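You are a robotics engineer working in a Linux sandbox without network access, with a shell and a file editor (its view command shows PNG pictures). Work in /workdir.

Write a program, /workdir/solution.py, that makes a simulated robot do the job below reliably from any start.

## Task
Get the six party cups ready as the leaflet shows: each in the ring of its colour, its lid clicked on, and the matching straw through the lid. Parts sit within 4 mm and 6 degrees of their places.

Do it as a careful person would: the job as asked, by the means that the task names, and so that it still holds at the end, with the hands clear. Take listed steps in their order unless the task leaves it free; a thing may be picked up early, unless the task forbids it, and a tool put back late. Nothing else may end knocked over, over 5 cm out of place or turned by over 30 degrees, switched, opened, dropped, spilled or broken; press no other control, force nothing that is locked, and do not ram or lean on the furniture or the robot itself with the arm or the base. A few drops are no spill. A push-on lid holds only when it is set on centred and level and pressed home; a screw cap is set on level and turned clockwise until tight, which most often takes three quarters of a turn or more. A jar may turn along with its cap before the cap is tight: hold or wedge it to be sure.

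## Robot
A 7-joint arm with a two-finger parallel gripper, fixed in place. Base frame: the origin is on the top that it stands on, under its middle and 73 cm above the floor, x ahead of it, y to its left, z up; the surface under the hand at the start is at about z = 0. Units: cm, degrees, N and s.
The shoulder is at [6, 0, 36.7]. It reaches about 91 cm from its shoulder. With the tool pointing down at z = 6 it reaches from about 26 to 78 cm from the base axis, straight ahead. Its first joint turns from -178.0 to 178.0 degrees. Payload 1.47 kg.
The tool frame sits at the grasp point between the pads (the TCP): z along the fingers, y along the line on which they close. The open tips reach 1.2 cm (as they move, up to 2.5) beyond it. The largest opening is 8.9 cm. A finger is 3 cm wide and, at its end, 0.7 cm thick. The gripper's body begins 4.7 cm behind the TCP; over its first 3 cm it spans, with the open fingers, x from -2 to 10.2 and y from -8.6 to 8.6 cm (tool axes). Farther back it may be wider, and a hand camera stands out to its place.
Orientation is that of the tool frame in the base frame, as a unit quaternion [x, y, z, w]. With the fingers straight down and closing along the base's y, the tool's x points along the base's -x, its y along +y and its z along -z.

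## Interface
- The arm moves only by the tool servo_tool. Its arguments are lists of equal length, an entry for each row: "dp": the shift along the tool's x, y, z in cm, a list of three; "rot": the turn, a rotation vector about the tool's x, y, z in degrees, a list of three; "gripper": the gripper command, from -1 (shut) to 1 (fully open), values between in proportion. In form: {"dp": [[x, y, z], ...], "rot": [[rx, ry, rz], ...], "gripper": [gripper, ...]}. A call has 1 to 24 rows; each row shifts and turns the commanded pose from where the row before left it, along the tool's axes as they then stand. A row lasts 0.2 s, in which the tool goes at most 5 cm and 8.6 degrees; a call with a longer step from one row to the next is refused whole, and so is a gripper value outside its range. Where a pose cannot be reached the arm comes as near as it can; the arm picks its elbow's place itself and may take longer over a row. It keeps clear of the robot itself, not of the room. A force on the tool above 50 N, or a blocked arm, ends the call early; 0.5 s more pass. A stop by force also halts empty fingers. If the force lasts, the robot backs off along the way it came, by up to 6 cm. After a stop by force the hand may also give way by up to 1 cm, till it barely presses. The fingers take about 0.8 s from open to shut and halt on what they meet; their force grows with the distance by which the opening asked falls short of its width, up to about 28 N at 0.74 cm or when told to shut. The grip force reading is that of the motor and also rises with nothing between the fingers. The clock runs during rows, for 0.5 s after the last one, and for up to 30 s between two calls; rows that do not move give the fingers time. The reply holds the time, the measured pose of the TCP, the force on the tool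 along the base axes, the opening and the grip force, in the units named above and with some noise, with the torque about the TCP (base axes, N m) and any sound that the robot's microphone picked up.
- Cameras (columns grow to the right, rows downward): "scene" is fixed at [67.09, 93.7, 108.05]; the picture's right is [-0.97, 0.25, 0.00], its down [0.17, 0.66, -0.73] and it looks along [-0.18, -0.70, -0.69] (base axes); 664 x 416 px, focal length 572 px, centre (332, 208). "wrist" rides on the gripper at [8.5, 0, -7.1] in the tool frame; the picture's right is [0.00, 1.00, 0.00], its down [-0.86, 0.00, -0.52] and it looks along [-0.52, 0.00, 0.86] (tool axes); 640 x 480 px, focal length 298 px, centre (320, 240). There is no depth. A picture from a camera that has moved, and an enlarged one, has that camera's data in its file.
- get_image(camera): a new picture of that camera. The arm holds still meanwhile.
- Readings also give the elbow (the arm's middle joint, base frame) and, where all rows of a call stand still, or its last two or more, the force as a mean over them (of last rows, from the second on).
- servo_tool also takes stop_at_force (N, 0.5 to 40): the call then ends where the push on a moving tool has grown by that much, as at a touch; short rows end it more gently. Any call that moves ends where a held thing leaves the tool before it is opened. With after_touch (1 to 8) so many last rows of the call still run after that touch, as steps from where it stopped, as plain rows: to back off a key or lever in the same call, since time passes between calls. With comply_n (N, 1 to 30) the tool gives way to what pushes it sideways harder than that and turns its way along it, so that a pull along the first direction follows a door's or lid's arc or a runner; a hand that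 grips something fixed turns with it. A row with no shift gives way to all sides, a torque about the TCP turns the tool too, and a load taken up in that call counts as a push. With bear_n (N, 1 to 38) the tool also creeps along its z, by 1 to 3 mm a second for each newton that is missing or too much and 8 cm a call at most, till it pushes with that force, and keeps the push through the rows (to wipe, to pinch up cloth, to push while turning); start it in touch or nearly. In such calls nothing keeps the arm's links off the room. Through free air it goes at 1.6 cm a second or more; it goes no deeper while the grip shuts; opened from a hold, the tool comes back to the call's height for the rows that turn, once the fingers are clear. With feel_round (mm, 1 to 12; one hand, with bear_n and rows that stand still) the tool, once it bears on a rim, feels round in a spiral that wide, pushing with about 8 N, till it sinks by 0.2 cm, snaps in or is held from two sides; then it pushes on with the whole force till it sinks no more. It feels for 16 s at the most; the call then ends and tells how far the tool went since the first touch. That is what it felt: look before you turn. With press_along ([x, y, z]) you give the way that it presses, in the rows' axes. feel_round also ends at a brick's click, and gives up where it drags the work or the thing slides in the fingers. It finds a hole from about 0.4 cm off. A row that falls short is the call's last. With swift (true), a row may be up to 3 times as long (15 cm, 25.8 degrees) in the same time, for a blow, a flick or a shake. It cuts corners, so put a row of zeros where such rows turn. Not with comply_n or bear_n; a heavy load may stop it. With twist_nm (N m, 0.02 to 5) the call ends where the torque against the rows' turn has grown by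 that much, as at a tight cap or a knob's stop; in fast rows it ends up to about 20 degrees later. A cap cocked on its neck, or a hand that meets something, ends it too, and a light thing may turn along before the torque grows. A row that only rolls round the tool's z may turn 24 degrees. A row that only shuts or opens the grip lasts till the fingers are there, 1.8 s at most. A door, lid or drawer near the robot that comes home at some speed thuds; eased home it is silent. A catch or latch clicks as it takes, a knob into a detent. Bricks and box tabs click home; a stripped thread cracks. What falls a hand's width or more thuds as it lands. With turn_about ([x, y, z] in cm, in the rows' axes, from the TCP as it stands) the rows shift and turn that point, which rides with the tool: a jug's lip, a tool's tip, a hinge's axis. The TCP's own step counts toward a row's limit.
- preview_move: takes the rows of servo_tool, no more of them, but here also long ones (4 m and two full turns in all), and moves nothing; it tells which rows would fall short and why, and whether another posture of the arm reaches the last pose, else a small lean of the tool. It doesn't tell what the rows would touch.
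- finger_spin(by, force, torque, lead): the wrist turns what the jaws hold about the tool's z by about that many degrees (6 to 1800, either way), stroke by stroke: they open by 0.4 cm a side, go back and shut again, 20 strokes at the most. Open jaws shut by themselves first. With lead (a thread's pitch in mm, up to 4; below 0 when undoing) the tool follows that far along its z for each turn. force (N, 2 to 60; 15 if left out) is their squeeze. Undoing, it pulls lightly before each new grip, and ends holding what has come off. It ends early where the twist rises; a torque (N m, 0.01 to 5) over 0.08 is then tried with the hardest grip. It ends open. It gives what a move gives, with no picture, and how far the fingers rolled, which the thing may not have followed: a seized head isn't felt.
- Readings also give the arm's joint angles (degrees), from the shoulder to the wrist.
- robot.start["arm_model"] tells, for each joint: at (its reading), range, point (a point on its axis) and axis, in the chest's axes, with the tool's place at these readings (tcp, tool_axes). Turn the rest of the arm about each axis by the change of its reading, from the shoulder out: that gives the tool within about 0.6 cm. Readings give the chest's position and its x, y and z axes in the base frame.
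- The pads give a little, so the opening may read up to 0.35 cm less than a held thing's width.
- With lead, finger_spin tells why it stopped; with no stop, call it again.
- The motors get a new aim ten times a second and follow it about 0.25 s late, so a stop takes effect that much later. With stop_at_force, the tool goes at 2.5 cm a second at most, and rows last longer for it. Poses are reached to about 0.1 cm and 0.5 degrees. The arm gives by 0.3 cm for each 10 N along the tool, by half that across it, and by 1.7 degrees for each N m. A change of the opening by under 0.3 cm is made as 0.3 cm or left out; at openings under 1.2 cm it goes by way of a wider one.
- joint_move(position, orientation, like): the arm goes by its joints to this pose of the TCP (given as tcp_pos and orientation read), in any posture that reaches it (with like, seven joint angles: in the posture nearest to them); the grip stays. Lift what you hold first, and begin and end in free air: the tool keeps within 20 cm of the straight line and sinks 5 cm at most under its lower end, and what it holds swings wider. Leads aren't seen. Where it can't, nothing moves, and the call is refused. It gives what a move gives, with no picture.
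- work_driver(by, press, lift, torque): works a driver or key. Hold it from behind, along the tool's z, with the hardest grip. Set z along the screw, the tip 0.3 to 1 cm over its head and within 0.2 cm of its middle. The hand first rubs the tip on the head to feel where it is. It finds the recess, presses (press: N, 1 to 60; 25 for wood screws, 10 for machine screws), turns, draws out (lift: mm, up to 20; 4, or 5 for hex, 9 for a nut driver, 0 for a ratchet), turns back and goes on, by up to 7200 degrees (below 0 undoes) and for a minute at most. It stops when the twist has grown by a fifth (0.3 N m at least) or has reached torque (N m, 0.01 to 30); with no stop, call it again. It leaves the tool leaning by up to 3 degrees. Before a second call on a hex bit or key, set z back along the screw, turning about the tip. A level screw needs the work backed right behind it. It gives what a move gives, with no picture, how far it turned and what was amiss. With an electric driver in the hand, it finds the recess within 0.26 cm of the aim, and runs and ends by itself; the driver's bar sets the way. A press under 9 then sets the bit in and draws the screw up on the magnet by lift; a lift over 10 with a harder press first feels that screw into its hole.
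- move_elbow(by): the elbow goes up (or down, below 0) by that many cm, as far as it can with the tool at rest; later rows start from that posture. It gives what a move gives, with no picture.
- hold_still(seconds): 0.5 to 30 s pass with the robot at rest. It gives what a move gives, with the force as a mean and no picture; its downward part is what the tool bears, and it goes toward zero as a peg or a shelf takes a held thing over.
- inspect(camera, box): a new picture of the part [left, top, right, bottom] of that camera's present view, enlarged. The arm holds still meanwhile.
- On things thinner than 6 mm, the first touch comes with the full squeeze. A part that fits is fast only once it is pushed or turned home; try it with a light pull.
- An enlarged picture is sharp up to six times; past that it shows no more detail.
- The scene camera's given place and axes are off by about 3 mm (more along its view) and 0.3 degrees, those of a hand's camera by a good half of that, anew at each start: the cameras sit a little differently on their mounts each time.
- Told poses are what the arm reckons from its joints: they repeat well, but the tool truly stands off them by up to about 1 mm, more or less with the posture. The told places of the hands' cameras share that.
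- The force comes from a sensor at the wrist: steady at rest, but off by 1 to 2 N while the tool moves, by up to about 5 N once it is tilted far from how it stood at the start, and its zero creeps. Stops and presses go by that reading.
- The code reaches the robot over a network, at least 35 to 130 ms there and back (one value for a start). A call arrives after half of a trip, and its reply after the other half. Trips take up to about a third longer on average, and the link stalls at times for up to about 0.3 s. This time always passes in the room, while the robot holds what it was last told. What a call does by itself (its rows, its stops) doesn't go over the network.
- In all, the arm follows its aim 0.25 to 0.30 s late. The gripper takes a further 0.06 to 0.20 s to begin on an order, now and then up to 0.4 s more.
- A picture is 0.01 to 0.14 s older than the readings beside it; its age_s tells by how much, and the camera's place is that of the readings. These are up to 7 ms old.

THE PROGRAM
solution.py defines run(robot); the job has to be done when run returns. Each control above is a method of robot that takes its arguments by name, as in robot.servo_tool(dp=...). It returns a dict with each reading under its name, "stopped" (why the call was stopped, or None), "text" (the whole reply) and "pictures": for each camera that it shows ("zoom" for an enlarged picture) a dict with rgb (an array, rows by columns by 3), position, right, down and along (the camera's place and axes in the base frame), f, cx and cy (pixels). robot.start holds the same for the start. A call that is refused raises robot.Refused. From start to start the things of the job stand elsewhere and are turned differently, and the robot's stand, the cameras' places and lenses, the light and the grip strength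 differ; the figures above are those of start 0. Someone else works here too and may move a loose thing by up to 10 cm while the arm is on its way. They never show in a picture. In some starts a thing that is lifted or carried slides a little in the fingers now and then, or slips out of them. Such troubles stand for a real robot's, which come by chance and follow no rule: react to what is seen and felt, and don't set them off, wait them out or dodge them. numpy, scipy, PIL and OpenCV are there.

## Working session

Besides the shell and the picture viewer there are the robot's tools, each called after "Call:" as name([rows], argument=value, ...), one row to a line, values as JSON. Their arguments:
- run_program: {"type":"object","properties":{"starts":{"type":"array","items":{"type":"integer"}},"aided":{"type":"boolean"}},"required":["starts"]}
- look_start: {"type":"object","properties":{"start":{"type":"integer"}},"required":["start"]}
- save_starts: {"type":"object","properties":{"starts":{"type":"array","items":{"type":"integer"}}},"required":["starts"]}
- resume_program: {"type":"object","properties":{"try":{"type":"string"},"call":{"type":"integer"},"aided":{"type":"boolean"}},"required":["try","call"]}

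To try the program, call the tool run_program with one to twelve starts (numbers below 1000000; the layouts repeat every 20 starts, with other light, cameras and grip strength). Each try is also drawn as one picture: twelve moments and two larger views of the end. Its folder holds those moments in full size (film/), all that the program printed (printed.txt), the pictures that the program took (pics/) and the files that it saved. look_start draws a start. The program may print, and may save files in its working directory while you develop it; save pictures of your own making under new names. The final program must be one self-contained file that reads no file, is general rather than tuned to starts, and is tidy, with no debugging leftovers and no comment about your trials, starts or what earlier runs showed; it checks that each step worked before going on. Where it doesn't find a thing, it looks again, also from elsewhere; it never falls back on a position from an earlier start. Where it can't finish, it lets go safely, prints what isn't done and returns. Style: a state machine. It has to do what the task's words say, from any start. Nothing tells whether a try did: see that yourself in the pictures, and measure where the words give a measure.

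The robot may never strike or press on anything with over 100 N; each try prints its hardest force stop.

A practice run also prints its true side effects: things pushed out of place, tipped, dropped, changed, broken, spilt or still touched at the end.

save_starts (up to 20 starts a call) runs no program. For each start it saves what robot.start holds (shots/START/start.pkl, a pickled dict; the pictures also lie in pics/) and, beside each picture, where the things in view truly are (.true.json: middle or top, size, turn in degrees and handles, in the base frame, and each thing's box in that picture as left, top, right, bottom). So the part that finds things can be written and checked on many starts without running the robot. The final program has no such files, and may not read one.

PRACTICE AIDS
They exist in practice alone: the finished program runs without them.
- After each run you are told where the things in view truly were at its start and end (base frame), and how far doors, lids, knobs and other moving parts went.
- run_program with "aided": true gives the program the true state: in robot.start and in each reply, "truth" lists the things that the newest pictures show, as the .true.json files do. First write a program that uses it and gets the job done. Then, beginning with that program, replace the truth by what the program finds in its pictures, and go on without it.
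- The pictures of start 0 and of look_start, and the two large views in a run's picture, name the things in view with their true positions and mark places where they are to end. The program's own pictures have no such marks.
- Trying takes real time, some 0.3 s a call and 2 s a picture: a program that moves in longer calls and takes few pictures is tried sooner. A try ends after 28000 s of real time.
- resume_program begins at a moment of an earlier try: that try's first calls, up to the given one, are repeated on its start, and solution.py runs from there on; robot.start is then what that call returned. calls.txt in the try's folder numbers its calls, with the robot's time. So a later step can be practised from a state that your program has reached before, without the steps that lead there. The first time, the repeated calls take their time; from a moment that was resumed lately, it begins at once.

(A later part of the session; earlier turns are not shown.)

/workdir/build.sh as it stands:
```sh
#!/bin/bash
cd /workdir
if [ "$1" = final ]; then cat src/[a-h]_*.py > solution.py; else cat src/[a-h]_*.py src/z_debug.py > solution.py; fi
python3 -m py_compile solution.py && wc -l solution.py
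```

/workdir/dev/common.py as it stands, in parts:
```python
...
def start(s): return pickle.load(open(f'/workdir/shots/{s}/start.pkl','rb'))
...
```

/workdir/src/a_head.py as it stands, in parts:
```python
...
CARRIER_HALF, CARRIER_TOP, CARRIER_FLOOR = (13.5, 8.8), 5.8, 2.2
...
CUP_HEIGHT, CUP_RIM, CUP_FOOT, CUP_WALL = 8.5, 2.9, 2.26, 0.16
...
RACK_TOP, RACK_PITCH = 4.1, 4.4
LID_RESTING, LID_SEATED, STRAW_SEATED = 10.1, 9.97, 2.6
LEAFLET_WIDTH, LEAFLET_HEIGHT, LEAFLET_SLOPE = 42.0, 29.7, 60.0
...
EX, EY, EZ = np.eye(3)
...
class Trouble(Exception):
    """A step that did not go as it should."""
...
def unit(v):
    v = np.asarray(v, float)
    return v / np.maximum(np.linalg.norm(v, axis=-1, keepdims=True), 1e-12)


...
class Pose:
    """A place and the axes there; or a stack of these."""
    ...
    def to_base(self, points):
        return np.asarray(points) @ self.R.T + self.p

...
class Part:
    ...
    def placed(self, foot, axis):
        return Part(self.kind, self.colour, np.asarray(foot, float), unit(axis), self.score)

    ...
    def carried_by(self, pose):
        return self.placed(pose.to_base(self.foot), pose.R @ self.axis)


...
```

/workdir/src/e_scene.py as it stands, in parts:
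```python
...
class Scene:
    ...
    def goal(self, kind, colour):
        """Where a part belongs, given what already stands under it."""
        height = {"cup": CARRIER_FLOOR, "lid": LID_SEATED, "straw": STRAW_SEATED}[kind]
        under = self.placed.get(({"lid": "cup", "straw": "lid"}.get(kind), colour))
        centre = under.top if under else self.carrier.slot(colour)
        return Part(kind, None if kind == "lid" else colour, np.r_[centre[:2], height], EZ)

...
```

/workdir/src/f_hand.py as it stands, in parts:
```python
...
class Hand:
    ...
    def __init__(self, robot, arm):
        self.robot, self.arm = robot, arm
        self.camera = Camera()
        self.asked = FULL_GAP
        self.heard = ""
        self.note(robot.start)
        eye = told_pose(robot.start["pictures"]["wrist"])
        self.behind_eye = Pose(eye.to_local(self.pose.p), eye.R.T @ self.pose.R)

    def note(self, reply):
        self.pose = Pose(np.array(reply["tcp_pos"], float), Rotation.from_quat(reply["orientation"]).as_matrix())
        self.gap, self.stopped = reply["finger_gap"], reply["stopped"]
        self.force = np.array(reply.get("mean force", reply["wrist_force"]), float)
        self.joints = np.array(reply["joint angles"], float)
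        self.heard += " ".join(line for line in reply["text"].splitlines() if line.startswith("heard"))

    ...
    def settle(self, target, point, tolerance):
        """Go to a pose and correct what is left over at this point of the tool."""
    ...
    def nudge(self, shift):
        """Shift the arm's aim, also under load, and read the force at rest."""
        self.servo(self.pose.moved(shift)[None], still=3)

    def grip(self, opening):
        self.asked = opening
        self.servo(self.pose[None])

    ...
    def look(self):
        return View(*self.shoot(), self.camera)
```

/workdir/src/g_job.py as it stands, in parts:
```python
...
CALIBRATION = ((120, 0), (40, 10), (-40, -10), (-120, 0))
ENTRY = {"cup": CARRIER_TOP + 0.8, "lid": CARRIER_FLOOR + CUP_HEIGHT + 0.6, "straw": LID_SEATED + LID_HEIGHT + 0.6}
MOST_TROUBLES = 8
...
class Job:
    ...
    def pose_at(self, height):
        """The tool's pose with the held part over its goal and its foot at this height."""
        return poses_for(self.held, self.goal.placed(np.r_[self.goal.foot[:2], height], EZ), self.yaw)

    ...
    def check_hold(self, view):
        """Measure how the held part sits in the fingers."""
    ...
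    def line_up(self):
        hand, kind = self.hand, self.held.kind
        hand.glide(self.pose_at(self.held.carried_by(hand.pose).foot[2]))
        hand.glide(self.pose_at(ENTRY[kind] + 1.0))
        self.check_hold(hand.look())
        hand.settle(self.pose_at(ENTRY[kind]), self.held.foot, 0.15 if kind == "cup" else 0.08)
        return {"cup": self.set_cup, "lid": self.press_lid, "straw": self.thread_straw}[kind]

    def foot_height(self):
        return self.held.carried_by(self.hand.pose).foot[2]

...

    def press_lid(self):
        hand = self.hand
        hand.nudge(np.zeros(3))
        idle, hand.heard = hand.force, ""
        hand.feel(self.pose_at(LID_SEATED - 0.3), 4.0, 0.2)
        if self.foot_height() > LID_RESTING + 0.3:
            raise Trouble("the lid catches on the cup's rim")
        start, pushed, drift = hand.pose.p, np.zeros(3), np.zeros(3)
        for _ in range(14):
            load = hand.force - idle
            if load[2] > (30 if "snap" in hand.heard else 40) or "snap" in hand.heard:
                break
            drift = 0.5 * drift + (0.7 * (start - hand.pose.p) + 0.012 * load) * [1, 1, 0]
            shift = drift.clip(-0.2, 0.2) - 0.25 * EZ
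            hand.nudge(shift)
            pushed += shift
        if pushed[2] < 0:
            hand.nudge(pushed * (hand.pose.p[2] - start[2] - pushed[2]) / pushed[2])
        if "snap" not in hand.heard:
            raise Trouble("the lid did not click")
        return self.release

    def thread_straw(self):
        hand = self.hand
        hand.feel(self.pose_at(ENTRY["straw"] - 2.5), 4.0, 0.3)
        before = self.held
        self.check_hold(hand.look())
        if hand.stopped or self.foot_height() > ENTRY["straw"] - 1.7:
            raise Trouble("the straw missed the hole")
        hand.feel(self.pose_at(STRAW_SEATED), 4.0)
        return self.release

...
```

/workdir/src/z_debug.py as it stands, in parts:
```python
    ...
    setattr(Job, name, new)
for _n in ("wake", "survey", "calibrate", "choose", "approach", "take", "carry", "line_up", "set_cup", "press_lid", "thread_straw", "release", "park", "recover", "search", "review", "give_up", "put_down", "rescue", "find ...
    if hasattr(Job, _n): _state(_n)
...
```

```bash
cd /workdir/runs && tail -32 011_start0/trace.txt | cut -c1-260; echo ------; tail -62 011_start4/trace.txt | cut -c1-220; echo -----; tail -48 011_start14/trace.txt | cut -c1-220
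```

```text
   check_hold red cup [-0.18 -0.09  8.18] tilt 179.1 s0.90 axis [  0.46   0.74 -57.29] err [-0.01  0.04 -0.19] true tilt 0
   check_carrier [37.7  -2.41] 148.3 s0.88
== line_up ('cup', 'red') cpu 18
   #96 servo n4 t147 p[ 42.56 -10.34  20.88] F[ 0.3 -0.3 -0.4] g5.56/9.2 q[-10  -6  -6 145  -2  41   2] 
   #97 servo n5 t149 p[ 42.56 -10.34  15.77] F[-0.3  0.2 -0.1] g5.56/9.5 q[-10   1  -6 148  -1  30   1] 
   #98 picture
   check_hold red cup [-0.24 -0.08  8.23] tilt 179.2 s0.71 axis [  0.51   0.58 -57.29] err [-0.13  0.12 -0.15] true tilt 0
   #99 servo n2 t150 p[ 42.6  -10.35  14.92] F[ 0.   0.1 -0.3] g5.56/9.2 q[-10   3  -6 148  -2  28   2] 
== set_cup ('cup', 'red') cpu 18
   #100 servo n11 t153 p[ 42.69 -10.34  10.84] F[-0.2  0.  -0.8] g5.56/9.2 q[-10  11  -5 148   1  21   0] 
   #101 servo n8 t154 p[ 42.6  -10.34  10.28] F[-0.2 -0.1  0.4] g5.56/9.1 q[-10  12  -5 148   1  20   0] stopped in row 7: the force on the tool changed by as much as was asked; the commanded pose now lies on the row's line, as far along as the tool got
== release ('cup', 'red') cpu 18
   #102 servo n2 t156 p[ 42.6  -10.34  10.28] F[-0.2 -0.1  0.1] g7.28/0.0 q[-10  12  -5 148   1  20   0] 
   #103 servo n6 t158 p[ 42.59 -10.3   17.75] F[-0.3 -0.3 -0.3] g7.28/0.1 q[-10  -2  -6 147  -1  34   1] 
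   #104 picture
   check_placed red cup [ 42.78 -10.36   2.16] tilt 1.1 s0.86 err [ 0.09 -0.05 -0.09] true tilt 0
== choose ('cup', 'red') cpu 18
== approach ('cup', 'purple') cpu 18
   #106 servo n11 t161 p[68.36  1.92 16.07] F[ 0.1 -0.2 -0.3] g7.28/0.0 q[ 0 44  2 79 -1 62  2] 
   #107 picture
   locate purple cup [67.54  1.9   0.43] tilt 0.5 s0.76 err [ 0.    0.01 -0.22] true tilt 0
   grasp lean -5 yaw 0 cost 0.05
== take ('cup', 'purple') cpu 19
   #108 servo n4 t162 p[67.82  1.93 13.13] F[0.3 0.3 0.1] g7.28/0.1 q[ 1 46  2 83 -2 57  2] 
   #109 servo n12 t165 p[67.49  1.88  8.65] F[ 0.  -0.4 -0.1] g7.28/0.1 q[ 1 50  2 84 -2 52  2] 
   #110 servo n2 t166 p[67.47  1.88  8.66] F[ 0.  -0.5  0. ] g7.28/0.0 q[ 1 49  1 84 -2 51  3] 
   #111 servo n2 t168 p[67.48  1.89  8.69] F[ 0.1 -0.3  0.2] g5.56/7.7 q[ 1 49  1 84 -2 51  3] 
   #112 servo n6 t170 p[67.4   1.93 16.09] F[ 0.2 -0.3 -0.9] g5.56/7.7 q[ 1 42  1 84 -1 58  2] 
== carry ('cup', 'purple') cpu 19
   #114 servo n13 t172 p[49.42  4.22 18.41] F[-0.3  0.1 -0.2] g5.24/0.0 q[  1   9   5 131  -2  44  -6] stopped in row 6: the held thing left the tool; the commanded pose is now the measured one
== recover ('cup', 'purple') the move was stopped: stopped in row 6: the held thing left the tool; the commanded pose is now the measured one cpu 19
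   #115 picture
------
   #173 picture
   check_hold green cup [ 2.19 -0.02  7.91] tilt 164.1 s0.64 axis [-15.7   -0.05 -55.11] err [-0.15 -0.05 -0.15] true tilt 1
   #174 servo n2 t260 p[23.95 11.04 14.83] F[-0.4 -0.2  1. ] g5.64/9.4 q[ 26 -17   9 167  -1  46 -11] 
== set_cup ('cup', 'green') cpu 26
   #175 servo n11 t263 p[23.98 11.03 10.82] F[-0.4 -0.2  1.1] g5.64/9.8 q[ 25  -7  10 168  -4  35  -9] 
   #176 servo n8 t265 p[23.92 10.96 10.23] F[-0.2 -0.2  1.5] g5.64/8.9 q[ 25  -5  10 168  -4  33  -8] stopped in row 7: the force on the tool changed by as much as was asked; the commanded pose now lies on the row's line
== release ('cup', 'green') cpu 26
   #177 servo n2 t266 p[23.92 10.96 10.22] F[-0.3 -0.1  1.3] g7.32/0.1 q[ 25  -5  10 168  -4  33  -8] 
   #178 servo n5 t268 p[23.92 10.98 17.76] F[-0.3 -0.4  1.1] g7.32/0.0 q[ 27 -24   9 166   0  54 -13] 
   #179 picture
   check_placed green cup [24.15 11.09  2.14] tilt 1.0 s0.78 err [ 0.08  0.06 -0.11] true tilt 0
== choose ('cup', 'green') cpu 26
== approach ('lid', 'yellow') cpu 26
   #181 servo n14 t273 p[31.27 -3.32 17.69] F[-0.1 -0.3  0.6] g4.32/0.0 q[ -1 -18  -7 161  -3  48   9] 
   #183 servo n14 t276 p[ 28.6  -18.44  11.77] F[ 0.2 -0.1  0.1] g4.32/0.1 q[-18  -1 -23 158   8  30  17] 
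   #184 picture
   locate lid [ 28.23 -17.54   0.66] tilt 0.4 s0.81 err [ 0.03 -0.04  0.08] true tilt 0
   grasp lean -10 yaw 295 cost 0.38
== take ('lid', 'yellow') cpu 28
   #185 servo n4 t278 p[ 28.64 -18.31   8.84] F[ 0.1 -0.2  0.3] g4.32/0.1 q[-18   8 -21 157  16  27  12] 
   #186 servo n11 t281 p[ 28.28 -17.65   4.54] F[ 0.1 -0.4  0.1] g4.32/0.0 q[-22  18 -13 156  29  18   2] 
   #187 servo n2 t282 p[ 28.29 -17.61   4.45] F[ 0.  -0.3  0.1] g4.32/0.1 q[-22  18 -13 156  29  18   2] 
   #188 servo n2 t284 p[ 28.32 -17.65   4.46] F[ 0.1 -0.2  0.2] g2.81/27.7 q[-22  18 -13 155  29  19   2] 
   #189 servo n6 t286 p[ 28.37 -17.68  11.94] F[ 0.1 -0.3  0.1] g2.81/27.8 q[-16  -1 -24 158   6  33  20] 
== carry ('lid', 'yellow') cpu 28
   #191 servo n14 t289 p[28.31 -5.35 18.78] F[-0.2 -0.1  0.5] g2.81/27.6 q[ -2 -27 -12 166  -7  51   6] 
   #192 picture
   check_hold lid [ 0.55 -0.03  3.82] tilt 169.1 s0.95 axis [-10.8    0.85 -56.27] err [-0.02  0.01 -0.03] true tilt 0
   check_carrier [27.53  2.54] -93.8 s0.81
   check_placed yellow cup [31.31 -6.03  2.15] tilt 0.4 s0.76 err [-0.01  0.05 -0.1 ] true tilt 0
== line_up ('lid', 'yellow') cpu 28
   #193 servo n4 t291 p[31.47 -6.07 18.75] F[ 0.  -0.2  0.5] g2.81/27.7 q[ -1 -19 -12 159  -6  50   5] 
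   #194 servo n4 t292 p[31.42 -6.05 16.2 ] F[-0.3 -0.1  0.6] g2.81/28.4 q[ -1 -14 -12 161  -6  44   5] 
   #195 picture
   check_hold lid [ 0.55 -0.03  3.82] tilt 169.2 s0.93 axis [-10.74   0.95 -56.28] err [15.24 11.73 11.78] true tilt 0
   #196 servo n2 t294 p[31.41 -6.14 15.17] F[ 0.  -0.2  0.6] g2.81/27.9 q[ -1 -12 -13 161  -5  41   4] 
== press_lid ('lid', 'yellow') cpu 29
   #197 servo n4 t295 p[31.41 -6.15 15.18] F[-0.1 -0.2  0.6] g2.81/28.3 q[ -1 -12 -13 161  -5  41   4] 
   #198 servo n11 t297 p[31.52 -6.07 13.97] F[-0.1 -0.2  1.4] g2.81/28.5 q[ -1  -9 -13 161  -5  39   4] stopped in row 9: the force on the tool changed by as much as was asked; the commanded pose now lies on the row's li
   #199 servo n4 t299 p[31.55 -6.08 13.94] F[-0.5  0.2  5.8] g2.81/27.6 q[ -1  -9 -13 161  -4  38   4] 
   #200 servo n4 t300 p[31.6  -6.11 13.94] F[-2.5  0.7 14. ] g2.81/27.9 q[ -1  -9 -13 161  -4  38   4] 
   #201 servo n4 t302 p[31.61 -6.09 13.93] F[-4.   0.  19.7] g2.81/27.9 q[ -1  -9 -13 161  -4  38   4] 
   #202 servo n4 t303 p[31.55 -6.07 13.78] F[-3.3 -0.2 21.8] g2.81/27.9 q[ -1  -9 -13 161  -5  38   4] heard: snap
   #203 servo n4 t304 p[31.39 -6.06 13.82] F[ 0.2 -0.2  1.6] g2.81/27.8 q[ -1  -9 -13 161  -5  38   4] 
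== release ('lid', 'yellow') cpu 29
   #204 servo n2 t306 p[31.4  -6.06 13.81] F[-0.1 -0.2  0.7] g4.28/0.1 q[ -1  -9 -13 161  -5  38   4] 
   #205 servo n6 t308 p[31.43 -6.04 21.26] F[-0.1  0.   0.6] g4.28/0.1 q[ -2 -23 -11 158  -6  56   6] 
   #206 picture
   check_placed lid [31.12 -6.06 10.  ] tilt 0.9 s0.83 err [15.14 11.74  9.43] true tilt 0
== choose ('lid', 'yellow') cpu 29
== approach ('lid', 'orange') cpu 29
   #208 servo n11 t312 p[ 17.17 -19.32  11.78] F[ 0.2 -0.3  0.2] g4.28/0.2 q[-27 -10 -34 166 -12  37   6] 
   #209 picture
   locate lid [ 16.03 -17.82   0.64] tilt 0.3 s0.84 err [ 0.03 -0.03  0.06] true tilt 0
   grasp lean -15 yaw 305 cost 0.68
== take ('lid', 'orange') cpu 30
   #210 servo n4 t313 p[ 16.88 -18.98   8.8 ] F[ 0.2 -0.2  0.2] g4.28/0.1 q[-24   0 -35 166  -3  29  -2] 
   #211 servo n11 t316 p[ 16.11 -17.91   4.58] F[ 0.3 -0.3  0.2] g4.28/0.0 q[-29  13 -24 166  19  18 -17] 
   #212 servo n2 t317 p[ 16.17 -17.99   4.56] F[ 0.2 -0.2  0.3] g4.28/0.0 q[-29  13 -24 166  19  18 -17] 
   #213 servo n2 t319 p[ 16.17 -17.99   4.56] F[ 0.2 -0.2  0.3] g0.00/22.3 q[-29  13 -24 166  19  18 -17] 
== recover ('lid', 'orange') the fingers missed the lid cpu 30
   #214 picture
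-----
   #168 picture
   check_hold green cup [-0.03 -0.13  8.34] tilt 179.3 s0.79 axis [  0.23   0.66 -57.3 ] err [ 0.02  0.   -0.15] true tilt 1
   check_carrier [42.69  4.37] 165.3 s0.96
== line_up ('cup', 'green') cpu 26
   #169 servo n4 t263 p[51.76  6.33 21.13] F[ 0.2 -0.3 -0.4] g5.60/8.2 q[  4   8   4 129  -1  43 -22] 
   #170 servo n5 t265 p[51.65  6.3  15.87] F[ 0.2 -0.1 -0.3] g5.60/9.1 q[  4  14   4 131  -3  35 -20] 
   #171 picture
   check_hold green cup [-0.02 -0.13  8.34] tilt 179.4 s0.72 axis [  0.18   0.58 -57.3 ] err [-0.02  0.   -0.09] true tilt 0
   #172 servo n2 t266 p[51.67  6.33 14.88] F[ 0.  -0.2 -0.1] g5.60/8.0 q[  4  15   4 130  -2  34 -21] 
== set_cup ('cup', 'green') cpu 26
   #173 servo n10 t269 p[51.72  6.28 10.99] F[ 0.1 -0.3 -0.3] g5.60/8.8 q[  4  21   3 131  -3  28 -20] 
   #174 servo n9 t271 p[51.76  6.29 10.42] F[ 0.1 -0.5  0.2] g5.60/8.4 q[  4  22   3 131  -4  27 -20] stopped in row 8: the force on the tool changed by as much as was asked; the commanded pose now lies on the row's line
== release ('cup', 'green') cpu 26
   #175 servo n2 t272 p[51.72  6.34 10.41] F[ 0.2 -0.4 -0.2] g7.32/0.0 q[  5  22   3 131  -4  27 -19] 
   #176 servo n5 t274 p[51.7   6.33 17.9 ] F[ 0.  -0.3 -0.3] g7.32/0.0 q[  4  11   4 130  -3  38 -20] 
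   #177 picture
   check_placed green cup [51.9   6.32  2.17] tilt 0.4 s0.71 err [ 0.07  0.01 -0.08] true tilt 0
== choose ('cup', 'green') cpu 27
== approach ('lid', 'yellow') cpu 27
   #179 servo n12 t279 p[37.44 -5.15 17.9 ] F[ 0.2  0.  -0.1] g4.32/0.1 q[ -6  -7  -6 150   7  46   3] 
   #181 servo n12 t282 p[25.03 -8.14 11.55] F[ 0.4  0.1 -0.2] g4.32/0.1 q[-17  -8 -14 166  11  40  20] 
   #182 picture
   locate lid [23.45 -5.76  0.55] tilt 0.1 s0.88 err [ 0.05 -0.06 -0.03] true tilt 0
   grasp lean -20 yaw 301 cost 1.00
== take ('lid', 'yellow') cpu 28
   #183 servo n4 t284 p[24.37 -7.16  8.82] F[ 0.5  0.  -0.5] g4.32/0.0 q[-14  -1 -14 168  20  32  12] 
   #184 servo n12 t287 p[23.57 -5.95  4.41] F[ 0.6 -0.2 -0.4] g4.32/0.1 q[-14  12  -7 167  40  22  -1] 
   #185 servo n2 t288 p[23.56 -5.95  4.54] F[ 0.4  0.  -0.2] g4.32/0.0 q[-14  12  -7 167  39  22  -1] 
   #186 servo n2 t290 p[23.56 -5.95  4.53] F[ 0.4 -0.1 -0.2] g2.76/27.8 q[-14  12  -7 167  39  22  -1] 
   #187 servo n6 t291 p[23.56 -5.91 12.03] F[ 0.5 -0.2 -0.6] g2.76/27.7 q[-16 -14 -13 171  11  40  21] 
== carry ('lid', 'yellow') cpu 28
   #189 servo n11 t295 p[32.68 -4.08 18.95] F[ 0.2 -0.1 -0.8] g2.76/27.9 q[ -8 -11  -6 152   6  57  15] 
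   #191 servo n10 t297 p[31.79  2.24 18.88] F[ 0.6 -0.6 -0.5] g2.76/27.6 q[  2 -11   3 152   1  59   0] 
   #192 picture
   check_hold lid [ 1.1  -0.05  3.8 ] tilt 159.9 s0.98 axis [-19.73   0.18 -53.8 ] err [ 0.06  0.02 -0.06] true tilt 0
   check_carrier [42.67  4.37] 165.3 s0.51
   check_placed yellow cup [33.81  2.37  2.13] tilt 0.7 s0.67 err [ 0.06  0.05 -0.12] true tilt 0
== line_up ('lid', 'yellow') cpu 29
   #193 servo n2 t299 p[33.99  2.3  18.89] F[ 0.2 -0.3 -0.4] g2.76/28.1 q[  2  -6   3 147   0  59   0] 
   #194 servo n4 t300 p[33.93  2.31 16.27] F[ 0.5 -0.2 -0.4] g2.76/27.8 q[  2  -3   3 149   0  54   0] 
   #195 picture
   check_hold lid [ 1.1  -0.05  3.8 ] tilt 159.8 s0.98 axis [-19.8    0.28 -53.77] err [-0.03  0.01 -0.05] true tilt 0
   #196 servo n2 t302 p[33.97  2.28 15.23] F[ 0.3 -0.3 -0.4] g2.76/28.2 q[  2  -1   3 149   0  52   0] 
== press_lid ('lid', 'yellow') cpu 29
   #197 servo n4 t303 p[33.97  2.29 15.22] F[ 0.4 -0.3 -0.3] g2.76/28.0 q[  2  -1   3 149   0  52   0] 
   #198 servo n11 t305 p[33.98  2.33 14.53] F[ 0.3 -0.2 -0.3] g2.72/27.9 q[  2   1   3 149   0  51   1] stopped in row 7: the force on the tool changed by as much as was asked; the commanded pose now lies on the row's li
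== recover ('lid', 'yellow') the lid catches on the cup's rim cpu 29
   #199 picture
```

```bash
cd /workdir && sed -n '194,200p' runs/011_start14/calls.txt | cut -c1-200 && cat src/a_head.py > solution.py && cat >> solution.py <<'EOF'

def run(robot):
    np.set_printoptions(precision=2, suppress=True, linewidth=200)
    S = dict(r=robot.start)
    def pose(): return Pose(np.array(S['r']['tcp_pos']), Rotation.from_quat(S['r']['orientation']).as_matrix())
    P0 = pose(); foot = np.array([1.1, -0.05, 3.8]); aim = [P0.p.copy()]
    def go(p, still=3, **k):
        d = P0.R.T @ (p - aim[0]); aim[0] = p.copy()
        S['r'] = r = robot.servo_tool(dp=[d.tolist()] + [[0, 0, 0]] * still, rot=[[0, 0, 0]] * (still + 1), gripper=[-1] * (still + 1), **k)
        return np.array(r.get('mean force', r['wrist_force'])), np.array(r['torque'])
    F0, T0 = go(P0.p)
    print('foot', pose().to_base(foot), F0, T0)
    for off in [(0, 0), (-.12, 0), (.12, 0), (-.25, 0), (.25, 0), (0, .2), (0, -.2), (0, 0)]:
        base = P0.p + [*off, 0]; go(base, 1); print('offset', off)
        for dz in (0.45, 0.6, 0.72, 0.84, 0.96, 1.08, 1.2):
            F, T = go(base - dz * EZ); F = F - F0; f = pose().to_base(foot)
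            Tf = (T - T0) - np.cross((f - pose().p) / 100, F)
            print('  %.2f' % dz, f, F.round(1), (Tf * 100).round(1), S['r']['finger_gap'], [l for l in S['r']['text'].splitlines() if l.startswith('heard')] or '')
            if F[2] > 9: break
        go(base, 1)
EOF
```

```text
194 300.4 s servo_tool
195 300.5 s get_image
196 301.6 s servo_tool
197 303.0 s servo_tool
198 305.0 s servo_tool
199 305.1 s get_image
```

Call:
resume_program(try="011_start14", call=197)

```text
start 14: the program ran to its end; ended at 400 s after 72 calls; force stops 0; side effects: pc lid1 is still touched; picture: runs/012_start14/film.png
truly, at the start (base frame, cm): cup carrier middle [42.7, 4.4, 2.9], turned 165.0 degrees; party cup middle [80.6, 13.2, 4.6], turned -154.0 degrees; party straw middle [32.7, -26.9, 8.1], turned -138.0 degrees; party cup middle [79.3, 27.9, 4.9], turned -43.0 degrees; party straw middle [22.9, -35.7, 8.1], turned -138.0 degrees; party cup middle [66.0, 27.5, 4.9], turned 62.0 degrees; party straw middle [39.3, -21.0, 8.1], turned -138.0 degrees; party cup middle [61.3, 17.2, 4.9], turned -76.0 degrees; party straw middle [26.1, -32.8, 8.1], turned -138.0 degrees; party cup middle [86.4, 22.3, 4.9], turned 166.0 degrees; party straw middle [36.0, -24.0, 8.1], turned -138.0 degrees; party cup middle [61.1, 37.6, 4.9], turned -92.0 degrees; party straw middle [29.4, -29.9, 8.1], turned -138.0 degrees; cup lid middle [23.4, -5.7, 1.7], turned -138.0 degrees; cup lid middle [16.4, -12.0, 1.7], turned -138.0 degrees; cup lid middle [9.4, -18.3, 1.7], turned -138.0 degrees
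truly, at the end (base frame, cm): cup carrier middle [42.7, 4.4, 2.9], turned 165.0 degrees; party cup middle [49.4, -1.8, 6.5], turned -160.0 degrees; party cup middle [41.7, 0.3, 6.5], turned 135.0 degrees; party cup middle [33.7, 2.4, 6.5], turned -5.0 degrees; party straw middle [39.3, -21.0, 8.1], turned -138.0 degrees; party cup middle [51.8, 6.3, 6.5], turned -60.0 degrees; party cup middle [43.8, 8.3, 6.5], turned 40.0 degrees; party straw middle [36.0, -24.0, 8.1], turned -138.0 degrees; party cup middle [35.9, 10.4, 6.5], turned -89.0 degrees; cup lid middle [33.6, 2.2, 12.6], turned -71.0 degrees; cup lid middle [16.4, -12.0, 1.7], turned -138.0 degrees; cup lid middle [9.4, -18.3, 1.7], turned -138.0 degrees; cup lid middle [30.1, -13.2, 1.7], turned -138.0 degrees; cup lid middle [23.1, -19.4, 1.7], turned -138.0 degrees; cup lid middle [15.1, -33.3, 1.6], turned -11.0 degrees; parts board middle [23.1, -19.4, 2.1], turned -138.0 degrees
6.7] [11.1  6.9  0.1] 2.72 
  1.20 [33.96  2.31 10.4 ] [-0.1  1.   7.1] [13.9  7.4 -0.7] 2.72 
offset (-0.25, 0)
  0.45 [33.48  2.23 10.93] [ 0.  -0.1  1.9] [ 1.3 -8.5 -1. ] 2.72 
  0.60 [33.53  2.26 10.83] [ 0.2 -0.2  3.6] [ -4.3 -16.3  -0. ] 2.72 
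  0.72 [33.55  2.25 10.76] [ 0.  -0.6  4.3] [ -9.7 -14.2  -1.2] 2.72 
  0.84 [33.57  2.26 10.68] [-0.2 -0.8  5.2] [-10.8 -16.4  -0.2] 2.72 
  0.96 [33.6   2.25 10.62] [-0.7 -0.2  7.3] [ -1.1 -18.7  -0.1] 2.72 
  1.08 [33.66  2.3  10.62] [-1.6 -0.3 11.4] [ -0.8 -18.3  -0.1] 2.72 
offset (0.25, 0)
  0.45 [33.94  2.27 10.86] [-0.2 -0.  -0. ] [ 2.2 -6.7 -1. ] 2.72 
  0.60 [33.92  2.27 10.74] [-0.1 -0.1  0.1] [ 1.4 -3.5 -0. ] 2.72 
  0.72 [33.91  2.29 10.64] [-0.2  0.1  0.2] [ 0.8 -4.9  0. ] 2.72 
  0.84 [33.93  2.27 10.63] [-0.7 -0.3  2.8] [-4.9  0.5 -0.1] 2.72 
  0.96 [33.99  2.28 10.6 ] [-1.2 -0.1  5.6] [ 1.3  4.6 -1. ] 2.72 
  1.08 [34.02  2.31 10.55] [-0.7  0.   7.3] [6.9 8.2 0. ] 2.72 
  1.20 [34.09  2.3  10.42] [-0.2  1.   8. ] [10.8  6.7  0.3] 2.72 
offset (0, 0.2)
  0.45 [33.65  2.45 10.89] [-0.2 -0.1  0. ] [ 4.2 -8.6 -1. ] 2.72 
  0.60 [33.7   2.44 10.83] [-0.1 -0.2  1.6] [  0.  -10.   -1.1] 2.72 
  0.72 [33.83  2.43 10.76] [ 0.1 -0.8  4.7] [ -6.9 -15.7  -1.2] 2.72 
  0.84 [33.87  2.44 10.74] [ 0.2 -0.8  5.1] [ -6.8 -16.7  -1.2] 2.72 
  0.96 [33.85  2.46 10.65] [ 0.3 -0.9  5.4] [ -2.5 -16.4  -3.2] 2.72 
  1.08 [33.87  2.44 10.56] [-0.3 -1.5  7.4] [-15.8 -18.2  -3.4] 2.72 
  1.20 [33.89  2.38 10.51] [-0.4 -1.6  8.4] [-16.5 -20.9  -3.4] 2.72 
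offset (0, -0.2)
  0.45 [33.64  2.02 10.93] [-0.   0.   0.1] [-0.1 -3.1  0. ] 2.72 
  0.60 [33.65  2.03 10.78] [-0.1  0.   0.1] [ 1.9 -3.5 -1. ] 2.72 
  0.72 [33.66  2.03 10.68] [-0.1  0.   0.2] [ 1.  -5.5 -1. ] 2.72 
  0.84 [33.72  2.02 10.61] [-0.   0.1  1.7] [  6.6 -12.7  -1. ] 2.72 
  0.96 [33.77  2.07 10.59] [-0.4  0.1  5.4] [  8.4 -16.   -1. ] 2.72 
  1.08 [33.8   2.08 10.59] [-1.2  0.2  8.7] [ 16.  -16.3   0. ] 2.72 
  1.20 [33.83  2.13 10.58] [-1.7  0.1 11.5] [ 19.4 -12.9   1. ] 2.72 
offset (0, 0)
  0.45 [33.66  2.22 10.89] [-0.3 -0.1  0.1] [ 2.4 -4.2 -1. ] 2.72 
  0.60 [33.67  2.21 10.8 ] [-0.3  0.   0.2] [-1.1 -6.2  0. ] 2.72 
  0.72 [33.67  2.21 10.69] [-0.2 -0.   0.2] [ 2.1 -5.9 -1. ] 2.72 
  0.84 [33.68  2.19 10.63] [-0.  -0.   1.2] [ 7.  -6.5 -2. ] 2.72 
  0.96 [33.8   2.27 10.58] [-0.7  0.5  5.6] [ 13.9 -10.3   0.1] 2.72 
  1.08 [33.81  2.32 10.57] [-1.   0.3  8.5] [19.6 -5.5  0.1] 2.72 
  1.20 [33.84  2.29 10.56] [-1.5  0.5 11.4] [27.5 -4.2  1.1] 2.72
```

```bash
cd /workdir && head -28 runs/012_start14/printed.txt; grep -n -A12 "== press_lid" runs/009_start14/trace.txt | grep -v "^--" | cut -c1-150 | head -70
```

```text
foot [33.65  2.3  11.25] [ 0.43 -0.26 -0.31] [ 0.04  0.08 -0.03]
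offset (0, 0)
  0.45 [33.68  2.3  10.82] [-0.1 -0.   0. ] [ 3.1 -1.3 -0. ] 2.72 
  0.60 [33.69  2.31 10.7 ] [-0.1 -0.1 -0. ] [ 2.3 -1.3 -1. ] 2.72 
  0.72 [33.69  2.31 10.59] [-0.1  0.1  0.3] [ 0.7 -0.4  0. ] 2.72 
  0.84 [33.7   2.32 10.42] [-0.  0.  0.] [ 1.9 -1.1 -1. ] 2.72 
  0.96 [33.73  2.34 10.34] [-0.1 -0.   0. ] [ 2.1 -5.3 -0. ] 2.72 
  1.08 [33.72  2.33 10.22] [-0.   0.   0.1] [-0.  -2.2  0. ] 2.72 
  1.20 [33.72  2.32 10.12] [-0.   0.   0.6] [-0.1 -1.3  0. ] 2.72 
offset (-0.12, 0)
  0.45 [33.55  2.32 10.84] [-0.   0.  -0.1] [ 0.9 -2.2  0. ] 2.72 
  0.60 [33.6   2.34 10.72] [-0.1 -0.   0.1] [ 1.  -2.5 -0. ] 2.72 
  0.72 [33.61  2.32 10.62] [0.1 0.  0.5] [ 1.  -1.7  0. ] 2.72 
  0.84 [33.58  2.35 10.51] [-0.   0.1  0.1] [-0.3 -3.2  0. ] 2.72 
  0.96 [33.58  2.32 10.4 ] [-0.1  0.1  0.1] [ 1.8 -5.4  0. ] 2.72 
  1.08 [33.57  2.34 10.19] [-0.2 -0.   0.1] [ 2.2 -5.7 -0. ] 2.72 
  1.20 [33.58  2.33 10.1 ] [-0.1  0.1  1.3] [-0.4 -0.9  0. ] 2.72 
offset (0.12, 0)
  0.45 [33.79  2.29 10.86] [-0.1  0.2  0. ] [-3.7 -4.6  1.1] 2.72 
  0.60 [33.79  2.29 10.75] [-0.2  0.1 -0. ] [-1.5 -3.8  1. ] 2.72 
  0.72 [33.83  2.31 10.68] [-0.6  0.4  2.3] [ 6.5  4.9 -0.9] 2.72 
  0.84 [33.9   2.33 10.64] [-0.9  0.4  4.9] [ 8.2 -1.1  1.1] 2.72 
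  0.96 [33.89  2.29 10.51] [-0.3  0.8  5.6] [11.8  0.  -0.8] 2.72 
  1.08 [33.92  2.33 10.45] [-0.3  0.4  6.7] [11.1  6.9  0.1] 2.72 
  1.20 [33.96  2.31 10.4 ] [-0.1  1.   7.1] [13.9  7.4 -0.7] 2.72 
offset (-0.25, 0)
  0.45 [33.48  2.23 10.93] [ 0.  -0.1  1.9] [ 1.3 -8.5 -1. ] 2.72 
  0.60 [33.53  2.26 10.83] [ 0.2 -0.2  3.6] [ -4.3 -16.3  -0. ] 2.72 
281:== press_lid ('lid', 'yellow') cpu 37
282-   #198 servo n4 t314 p[33.92  2.3  15.13] F[ 0.2 -0.2 -0.3] g2.81/28.0 q[  4   1   0 147   0  54  -1] 
283-   #199 servo n11 t316 p[34.04  2.33 14.04] F[ 0.3 -0.1  2.2] g2.81/28.2 q[  4   3   0 147   0  52  -1] stopped in row 9: the force on the tool ch
284-   #200 servo n4 t318 p[34.08  2.35 14.  ] F[ 0.4 -0.4  5.1] g2.81/28.0 q[  4   3   0 147   0  52   0] 
285-   #201 servo n4 t319 p[34.13  2.29 13.92] F[-0.2 -0.3 10.9] g2.81/28.1 q[  4   4   0 147   0  52  -1] 
286-   #202 servo n4 t320 p[34.12  2.31 13.85] F[-0.5 -0.4 15.1] g2.81/28.1 q[  4   4   0 147   0  52   0] heard: snap
287-   #203 servo n4 t322 p[33.96  2.33 13.87] F[ 0.8 -0.4  1.6] g2.81/28.3 q[  4   3   0 147   0  52   0] 
288-== release ('lid', 'yellow') cpu 37
289-   #204 servo n2 t323 p[33.95  2.35 13.77] F[ 0.4 -0.2  0.8] g4.28/0.0 q[  4   4   0 147   0  52   0] 
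290-   #205 servo n5 t325 p[33.98  2.32 21.3 ] F[ 0.2 -0.4 -0.3] g4.28/0.0 q[  4  -8   0 144   0  66   0] 
291-   #206 picture
292-   check_placed lid [33.61  2.38 10.02] tilt 1.0 s0.82 err [ 0.13 -0.02  0.05] true tilt 0
293-== choose ('lid', 'yellow') cpu 38
318:== press_lid ('lid', 'orange') cpu 40
319-   #223 servo n4 t348 p[41.72  0.17 14.81] F[ 0.2 -0.2 -0. ] g2.76/27.5 q[  3   3  -2 147   0  36   0] 
320-   #224 servo n11 t350 p[41.75  0.17 13.78] F[0.1 0.  0.9] g2.76/27.6 q[  3   4  -2 147   0  34   0] stopped in row 9: the force on the tool chang
321-   #225 servo n4 t352 p[41.87  0.2  13.77] F[-0.1 -0.   4.3] g2.76/28.3 q[  3   5  -2 147   0  34   1] 
322-   #226 servo n4 t353 p[41.9   0.16 13.73] F[-0.9  0.4 10.6] g2.76/27.6 q[  3   5  -2 147   0  34   0] 
323-   #227 servo n4 t355 p[41.85  0.15 13.69] F[-0.5  0.2 14.3] g2.76/27.7 q[  3   5  -2 147   0  34   0] 
324-   #228 servo n4 t356 p[41.81  0.16 13.67] F[ 0.2 -0.2 17.9] g2.76/28.2 q[  3   4  -2 147   0  33   0] 
325-   #229 servo n4 t358 p[41.79  0.18 13.58] F[-0.6 -0.2 22. ] g2.76/28.2 q[  3   5  -2 148   0  33   0] heard: snap
326-   #230 servo n4 t359 p[41.65  0.2  13.63] F[1.3 1.8 0.9] g2.76/27.5 q[  3   5  -2 147   0  34   0] 
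327-== release ('lid', 'orange') cpu 40
328-   #231 servo n2 t361 p[41.58  0.15 13.51] F[0.4 0.2 0.7] g4.28/0.0 q[  3   5  -2 147   0  34   0] 
329-   #232 servo n5 t362 p[41.66  0.12 21.08] F[ 0.3  0.  -0.2] g4.28/0.0 q[  3  -7  -2 144  -1  48   1] 
330-   #233 picture
356:== press_lid ('lid', 'red') cpu 43
357-   #249 servo n4 t389 p[49.33 -1.67 14.81] F[-0.  -0.4 -0.1] g2.76/26.9 q[  6  14  -8 132   3  39  -2] 
358-   #250 servo n11 t391 p[49.43 -1.61 13.73] F[ 0.2 -0.4  1.2] g2.76/27.3 q[  6  16  -8 132   4  38  -2] stopped in row 10: the force on the tool c
359-   #251 servo n4 t393 p[49.42 -1.6  13.72] F[ 0.3 -0.5  3.6] g2.76/27.0 q[  6  16  -8 132   4  37  -2] 
360-   #252 servo n4 t394 p[49.52 -1.58 13.69] F[-1.  -0.4  9.8] g2.76/26.7 q[  6  16  -8 132   4  37  -2] 
361-   #253 servo n4 t396 p[49.55 -1.63 13.68] F[-0.8  0.2 13.4] g2.76/26.7 q[  6  16  -8 132   4  37  -3] 
362-   #254 servo n4 t397 p[49.57 -1.66 13.67] F[-0.7  0.2 16.7] g2.76/27.1 q[  6  16  -8 132   4  37  -3] 
363-   #255 servo n4 t398 p[49.52 -1.65 13.57] F[-0.3 -0.  20.3] g2.76/26.8 q[  6  16  -8 132   4  36  -3] heard: snap
364-   #256 servo n4 t400 p[49.4  -1.62 13.6 ] F[ 3.3 -0.7 -0.3] g2.76/26.5 q[  6  16  -8 132   4  37  -2] 
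365-== release ('lid', 'red') cpu 43
366-   #257 servo n2 t401 p[49.34 -1.61 13.54] F[ 0.9 -0.5  0.3] g4.28/0.1 q[  6  16  -8 132   4  37  -3] 
367-   #258 servo n5 t403 p[49.29 -1.62 21.07] F[ 0.  -0.4 -0.2] g4.28/0.0 q[  7   6  -9 130   1  49  -1] 
368-   #259 picture
396:== press_lid ('lid', 'purple') cpu 46
397-   #278 servo n4 t430 p[36.32 10.63 15.12] F[ 0.2 -0.4 -0. ] g2.76/27.9 q[ 16  11   4 135  -1  61   1] 
398-   #279 servo n11 t432 p[36.34 10.76 14.06] F[ 0.  -0.5  1.3] g2.76/27.8 q[ 16  13   4 134  -1  60   2] stopped in row 10: the force on the tool c
399-   #280 servo n4 t434 p[36.36 10.75 14.03] F[-0.5 -0.6  5.6] g2.76/27.9 q[ 16  13   4 134  -1  60   1] 
400-   #281 servo n4 t435 p[36.39 10.74 13.91] F[-1.4 -0.8 11.4] g2.76/28.5 q[ 16  13   4 134  -1  60   1] heard: snap
401-   #282 servo n4 t437 p[36.32 10.77 13.91] F[ 0.6 -0.5  1. ] g2.76/27.9 q[ 16  13   4 134  -1  60   2] 
402-== release ('lid', 'purple') cpu 46
403-   #283 servo n2 t438 p[36.31 10.76 13.9 ] F[ 0.3 -0.4  0.2] g4.24/0.0 q[ 16  13   4 134  -1  60   2] 
404-   #284 servo n5 t440 p[36.33 10.72 21.39] F[ 0.1 -0.4 -0.2] g4.24/0.0 q[ 16   3   4 132  -1  72   1] 
405-   #285 picture
406-   check_placed lid [35.72 10.42 10.03] tilt 0.6 s0.82 err [0.13 0.02 0.05] true tilt 0
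407-== choose ('lid', 'purple') cpu 46
408-== approach ('lid', 'blue') cpu 46
434:== press_lid ('lid', 'blue') cpu 49
435-   #306 servo n4 t473 p[44.09  8.27 15.1 ] F[ 0.  -0.4  0. ] g2.81/27.8 q[ 17  18  -5 124   2  60  -2] 
436-   #307 servo n11 t475 p[44.15  8.31 14.54] F[ 0.2 -0.4 -0.1] g2.81/27.7 q[ 17  19  -5 124   2  60  -2] stopped in row 6: the force on the tool ch
437-== recover ('lid', 'blue') the lid catches on the cup's rim cpu 49
438-   #308 picture
```

```bash
cd /workdir && python3 - <<'EOF'
p='src/g_job.py'; s=open(p).read()
a=s.index('    def press_lid(self):'); b=s.index('    def thread_straw(self):')
s=s[:a]+'''    def fit_lid(self):
        """Lower the lid over the rim. Where it catches, the torque tells on which side it has to go."""
        hand = self.hand
        for _ in range(7):
            hand.settle(self.pose_at(RIM_LEVEL + 0.3), self.held.foot, 0.06)
            hand.tare()
            lowered = 0.0
            for depth in (self.foot_height() - RIM_LEVEL + 0.25, 0.15, 0.12):
                hand.nudge(-depth * EZ)
                lowered += depth
                if hand.load[2] > 2.2:
                    break
            if self.foot_height() < LID_RESTING + 0.25:
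                return self.press_lid
            twist = 100 * hand.twist - np.cross(self.held.carried_by(hand.pose).foot - hand.pose.p, hand.load)
            self.goal = self.goal.placed(self.goal.foot + 0.1 * unit(np.cross(EZ, twist)), EZ)
            hand.nudge(lowered * EZ)
            self.check_hold(hand.look())
        raise Trouble("the lid catches on the cup's rim")

    def press_lid(self):
        """Press step by step till the lid clicks, and keep the arm from yielding sideways."""
        hand = self.hand
        start, pushed, drift, hand.heard = hand.pose.p, np.zeros(3), np.zeros(3), ""
        while "snap" not in hand.heard and hand.load[2] < 40 and pushed[2] > -3.5:
            drift = 0.5 * drift + (0.7 * (start - hand.pose.p) + 0.012 * hand.load) * [1, 1, 0]
            shift = drift.clip(-0.2, 0.2) - 0.25 * EZ
            hand.nudge(shift)
            pushed += shift
        hand.nudge(pushed * (hand.pose.p[2] - start[2] - pushed[2]) / min(pushed[2], -0.25))
        if "snap" not in hand.heard:
            raise Trouble("the lid did not click")
        return self.release

'''+s[b:]
s=s.replace('"lid": self.press_lid, "straw"','"lid": self.fit_lid, "straw"').replace("        before = self.held\n","")
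s=s.replace('"lid": CARRIER_FLOOR + CUP_HEIGHT + 0.6,','"lid": RIM_LEVEL + 0.6,')
s=s.replace('''        hand.settle(self.pose_at(ENTRY[kind]), self.held.foot, 0.15 if kind == "cup" else 0.08)
''','''        hand.settle(self.pose_at(ENTRY[kind]), self.held.foot, 0.08 if kind == "straw" else 0.15)
''')
open(p,'w').write(s)
p='src/a_head.py'; s=open(p).read()
s=s.replace("LID_RESTING, LID_SEATED, STRAW_SEATED = 10.1, 9.97, 2.6","RIM_LEVEL, LID_RESTING, LID_SEATED, STRAW_SEATED = 10.7, 10.1, 9.97, 2.6")
open(p,'w').write(s)
p='src/f_hand.py'; s=open(p).read()
s=s.replace('''        self.heard = ""
        self.note(robot.start)''','''        self.heard = ""
        self.idle = np.zeros((2, 3))
        self.note(robot.start)''')
s=s.replace('''        self.force = np.array(reply.get("mean force", reply["wrist_force"]), float)
''','''        self.load, self.twist = np.array([reply.get("mean force", reply["wrist_force"]), reply["torque"]]) - self.idle
''')
s=s.replace('''    def grip(self, opening):''','''    def tare(self):
        """Take the force and the torque at rest as zero."""
        self.nudge(np.zeros(3))
        self.idle += [self.load, self.twist]
        self.load, self.twist = np.zeros((2, 3))

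    def grip(self, opening):''')
open(p,'w').write(s)
p='src/z_debug.py'; s=open(p).read()
s=s.replace('"press_lid",','"fit_lid", "press_lid",')
open(p,'w').write(s)
EOF
./build.sh
cat > dev/sum.py <<'EOF'
#!/usr/bin/env python3
"""short summary of runs: sum.py 013"""
import sys,glob,re
for d in sorted(glob.glob('/workdir/runs/%s_*'%sys.argv[1])):
    L=open(d+'/trace.txt').read().splitlines()
    done=sum(l.startswith('== release') for l in L)
    st=None; probes=[]; snaps=[]; tr=[]; n=0
    for l in L:
        m=re.match(r'\s+#(\d+)',l)
        if m: n=int(m.group(1))
        if l.startswith('=='):
            st=l.split()[1]
            if st=='fit_lid': probes.append(0)
            if st=='recover': tr.append('#%d '%n+re.sub(r'; the commanded.*| cpu.*','',l[11:])[:130])
        elif st=='fit_lid' and 'check_hold' in l: probes[-1]+=1
        elif 'snap' in l: snaps.append(round(float(re.search(r'F\[(.*?)\]',l).group(1).split()[2])))
    cpu=re.findall(r'cpu (\d+)',' '.join(L))[-1]
    print(d.split('/')[-1],'released',done,'catches',probes,'snaps',snaps,'cpu',cpu,'|',open(d+'/printed.txt').read().strip().splitlines()[-1][:100])
    for t in tr: print('     ',t)
EOF
```

```text
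1595 solution.py
```

Call:
run_program(starts=[14,2,7], aided=true)

```text
start 14: the program ran to its end; ended at 165 s after 104 calls; force stops 0; side effects: pc cup red is still touched; picture: runs/013_start14/film.png
truly, at the start (base frame, cm): cup carrier middle [42.7, 4.4, 2.9], turned 165.0 degrees; party cup middle [80.6, 13.2, 4.6], turned -154.0 degrees; party straw middle [32.7, -26.9, 8.1], turned -138.0 degrees; party cup middle [79.3, 27.9, 4.9], turned -43.0 degrees; party straw middle [22.9, -35.7, 8.1], turned -138.0 degrees; party cup middle [66.0, 27.5, 4.9], turned 62.0 degrees; party straw middle [39.3, -21.0, 8.1], turned -138.0 degrees; party cup middle [61.3, 17.2, 4.9], turned -76.0 degrees; party straw middle [26.1, -32.8, 8.1], turned -138.0 degrees; party cup middle [86.4, 22.3, 4.9], turned 166.0 degrees; party straw middle [36.0, -24.0, 8.1], turned -138.0 degrees; party cup middle [61.1, 37.6, 4.9], turned -92.0 degrees; party straw middle [29.4, -29.9, 8.1], turned -138.0 degrees; cup lid middle [23.4, -5.7, 1.7], turned -138.0 degrees; cup lid middle [16.4, -12.0, 1.7], turned -138.0 degrees; cup lid middle [9.4, -18.3, 1.7], turned -138.0 degrees
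truly, at the end (base frame, cm): cup carrier middle [42.7, 4.4, 2.9], turned 165.0 degrees; party cup middle [49.2, -1.6, 9.9], turned -169.0 degrees; party cup middle [41.7, 0.3, 6.5], turned 135.0 degrees; party straw middle [22.9, -35.7, 8.1], turned -138.0 degrees; party cup middle [33.7, 2.3, 6.5], turned 96.0 degrees; party straw middle [39.3, -21.0, 8.1], turned -138.0 degrees; party cup middle [61.3, 17.2, 4.9], turned -76.0 degrees; party cup middle [86.4, 22.3, 4.9], turned 166.0 degrees; party cup middle [61.1, 37.6, 4.9], turned -92.0 degrees; cup lid middle [23.4, -5.7, 1.7], turned -138.0 degrees; cup lid middle [16.4, -12.0, 1.7], turned -138.0 degrees; cup lid middle [9.4, -18.3, 1.7], turned -138.0 degrees; cup lid middle [30.1, -13.2, 1.7], turned -138.0 degrees; cup lid middle [23.1, -19.4, 1.7], turned -138.0 degrees; cup lid middle [15.1, -33.3, 1.6], turned -11.0 degrees; party cup leaflet middle [67.0, -16.9, 13.3], turned -136.0 degrees
Trouble: the cup does not go down into its ring

start 2: the program ran to its end; ended at 407 s after 281 calls; force stops 0; side effects: pc lid2 is still touched; picture: runs/013_start2/film.png
truly, at the start (base frame, cm): cup carrier middle [30.2, -23.8, 2.9], turned 172.0 degrees; party cup middle [39.0, -2.5, 4.9], turned 120.0 degrees; party straw middle [40.5, -55.3, 8.1], turned -90.0 degrees; party straw middle [40.5, -68.5, 8.1], turned -90.0 degrees; party cup middle [27.6, 5.0, 4.9], turned 2.0 degrees; party straw middle [40.5, -46.5, 8.1], turned -90.0 degrees; party cup middle [46.4, 8.5, 4.9], turned -81.0 degrees; party straw middle [40.5, -64.1, 8.1], turned -90.0 degrees; party cup middle [43.2, 19.2, 4.6], turned 92.0 degrees; party straw middle [40.5, -50.9, 8.1], turned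 -90.0 degrees; party cup middle [24.6, -7.5, 4.9], turned 2.0 degrees; party straw middle [40.5, -59.7, 8.1], turned -90.0 degrees; cup lid middle [18.5, -48.1, 1.7], turned -90.0 degrees; cup lid middle [18.5, -57.5, 1.7], turned -90.0 degrees; cup lid middle [18.5, -66.9, 1.7], turned -90.0 degrees; cup lid middle [28.5, -48.1, 1.7], turned -90.0 degrees
truly, at the end (base frame, cm): cup carrier middle [30.2, -23.8, 2.9], turned 172.0 degrees; party cup middle [37.8, -28.9, 6.5], turned 83.0 degrees; party straw middle [40.5, -55.3, 8.1], turned -90.0 degrees; party cup middle [29.7, -27.7, 6.5], turned 125.0 degrees; party straw middle [40.5, -68.5, 8.1], turned -90.0 degrees; party cup middle [21.7, -26.8, 6.5], turned -69.0 degrees; party straw middle [40.5, -46.5, 8.1], turned -90.0 degrees; party cup middle [39.0, -20.7, 6.5], turned -139.0 degrees; party straw middle [40.5, -64.1, 8.1], turned -90.0 degrees; party cup middle [30.9, -19.6, 6.5], turned 7.0 degrees; party straw middle [40.5, -50.9, 8.1], turned -90.0 degrees; party cup middle [22.7, -18.5, 6.5], turned -43.0 degrees; party straw middle [40.5, -59.7, 8.1], turned -90.0 degrees; cup lid middle [21.7, -26.8, 11.1], turned -42.0 degrees; cup lid middle [20.4, -16.2, 16.0], turned -50.0 degrees; cup lid middle [18.5, -66.9, 1.7], turned -90.0 degrees
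Trouble: the carrier is not where it was

start 7: the program ran to its end; ended at 538 s after 368 calls; force stops 0; side effects: pc straw yellow broken; pc straw yellow is still touched; picture: runs/013_start7/film.png
truly, at the start (base frame, cm): cup carrier middle [42.2, 1.2, 2.9], turned -29.0 degrees; party cup middle [48.8, 26.7, 4.6], turned -145.0 degrees; party straw middle [34.1, -26.8, 8.1], turned -135.0 degrees; party cup middle [82.1, 26.2, 4.9], turned -120.0 degrees; party straw middle [24.7, -36.1, 8.1], turned -135.0 degrees; party cup middle [68.5, 17.7, 4.9], turned 47.0 degrees; party straw middle [40.3, -20.6, 8.1], turned -135.0 degrees; party cup middle [71.6, 35.6, 4.9], turned -18.0 degrees; party straw middle [27.8, -33.0, 8.1], turned -135.0 degrees; party cup middle [59.0, 34.4, 4.9], turned -4.0 degrees; party straw middle [37.2, -23.7, 8.1], turned -135.0 degrees; party cup middle [55.9, 16.7, 4.9], turned -99.0 degrees; party straw middle [30.9, -29.9, 8.1], turned -135.0 degrees; cup lid middle [23.7, -6.1, 1.7], turned -135.0 degrees; cup lid middle [17.0, -12.7, 1.7], turned -135.0 degrees; cup lid middle [10.3, -19.4, 1.7], turned -135.0 degrees
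truly, at the end (base frame, cm): cup carrier middle [42.3, 1.2, 2.9], turned -29.0 degrees; party cup middle [37.0, 8.9, 6.5], turned -166.0 degrees; party straw middle [34.1, -26.8, 8.1], turned -135.0 degrees; party cup middle [44.3, 4.9, 6.5], turned 154.0 degrees; party straw middle [24.7, -36.1, 8.1], turned -135.0 degrees; party cup middle [51.4, 1.0, 6.5], turned 36.0 degrees; party straw middle [40.3, -20.7, 8.1], turned -136.0 degrees; party cup middle [32.9, 1.5, 6.5], turned 61.0 degrees; party straw middle [27.8, -33.0, 8.1], turned -135.0 degrees; party cup middle [40.2, -2.4, 6.5], turned -24.0 degrees; party straw middle [37.2, -23.7, 8.1], turned -135.0 degrees; party cup middle [47.3, -6.4, 6.5], turned -93.0 degrees; party straw middle [30.9, -29.9, 8.1], turned -135.0 degrees; cup lid middle [44.3, 4.9, 11.1], turned -73.0 degrees; cup lid middle [37.0, 8.9, 11.1], turned -91.0 degrees; cup lid middle [40.2, -2.4, 11.1], turned -79.0 degrees
Trouble: the fingers missed the yellow straw
```

```bash
cd /workdir && python3 dev/sum.py 013
```

```text
013_start14 released 2 catches [] snaps [] cpu 24 | Trouble: the cup does not go down into its ring
      #103 ('cup', 'red') the cup does not go down into its ring
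013_start2 released 9 catches [0, 0, 1] snaps [18, 16, 18] cpu 32 | Trouble: the carrier is not where it was
      #280 ('lid', 'purple') the carrier is not where it was
013_start7 released 12 catches [0, 0, 0, 0, 0, 0] snaps [12, 21, 18, 17, 16, 19] cpu 40 | Trouble: the fingers missed the yellow straw
      #367 ('straw', 'yellow') the fingers missed the yellow straw
```

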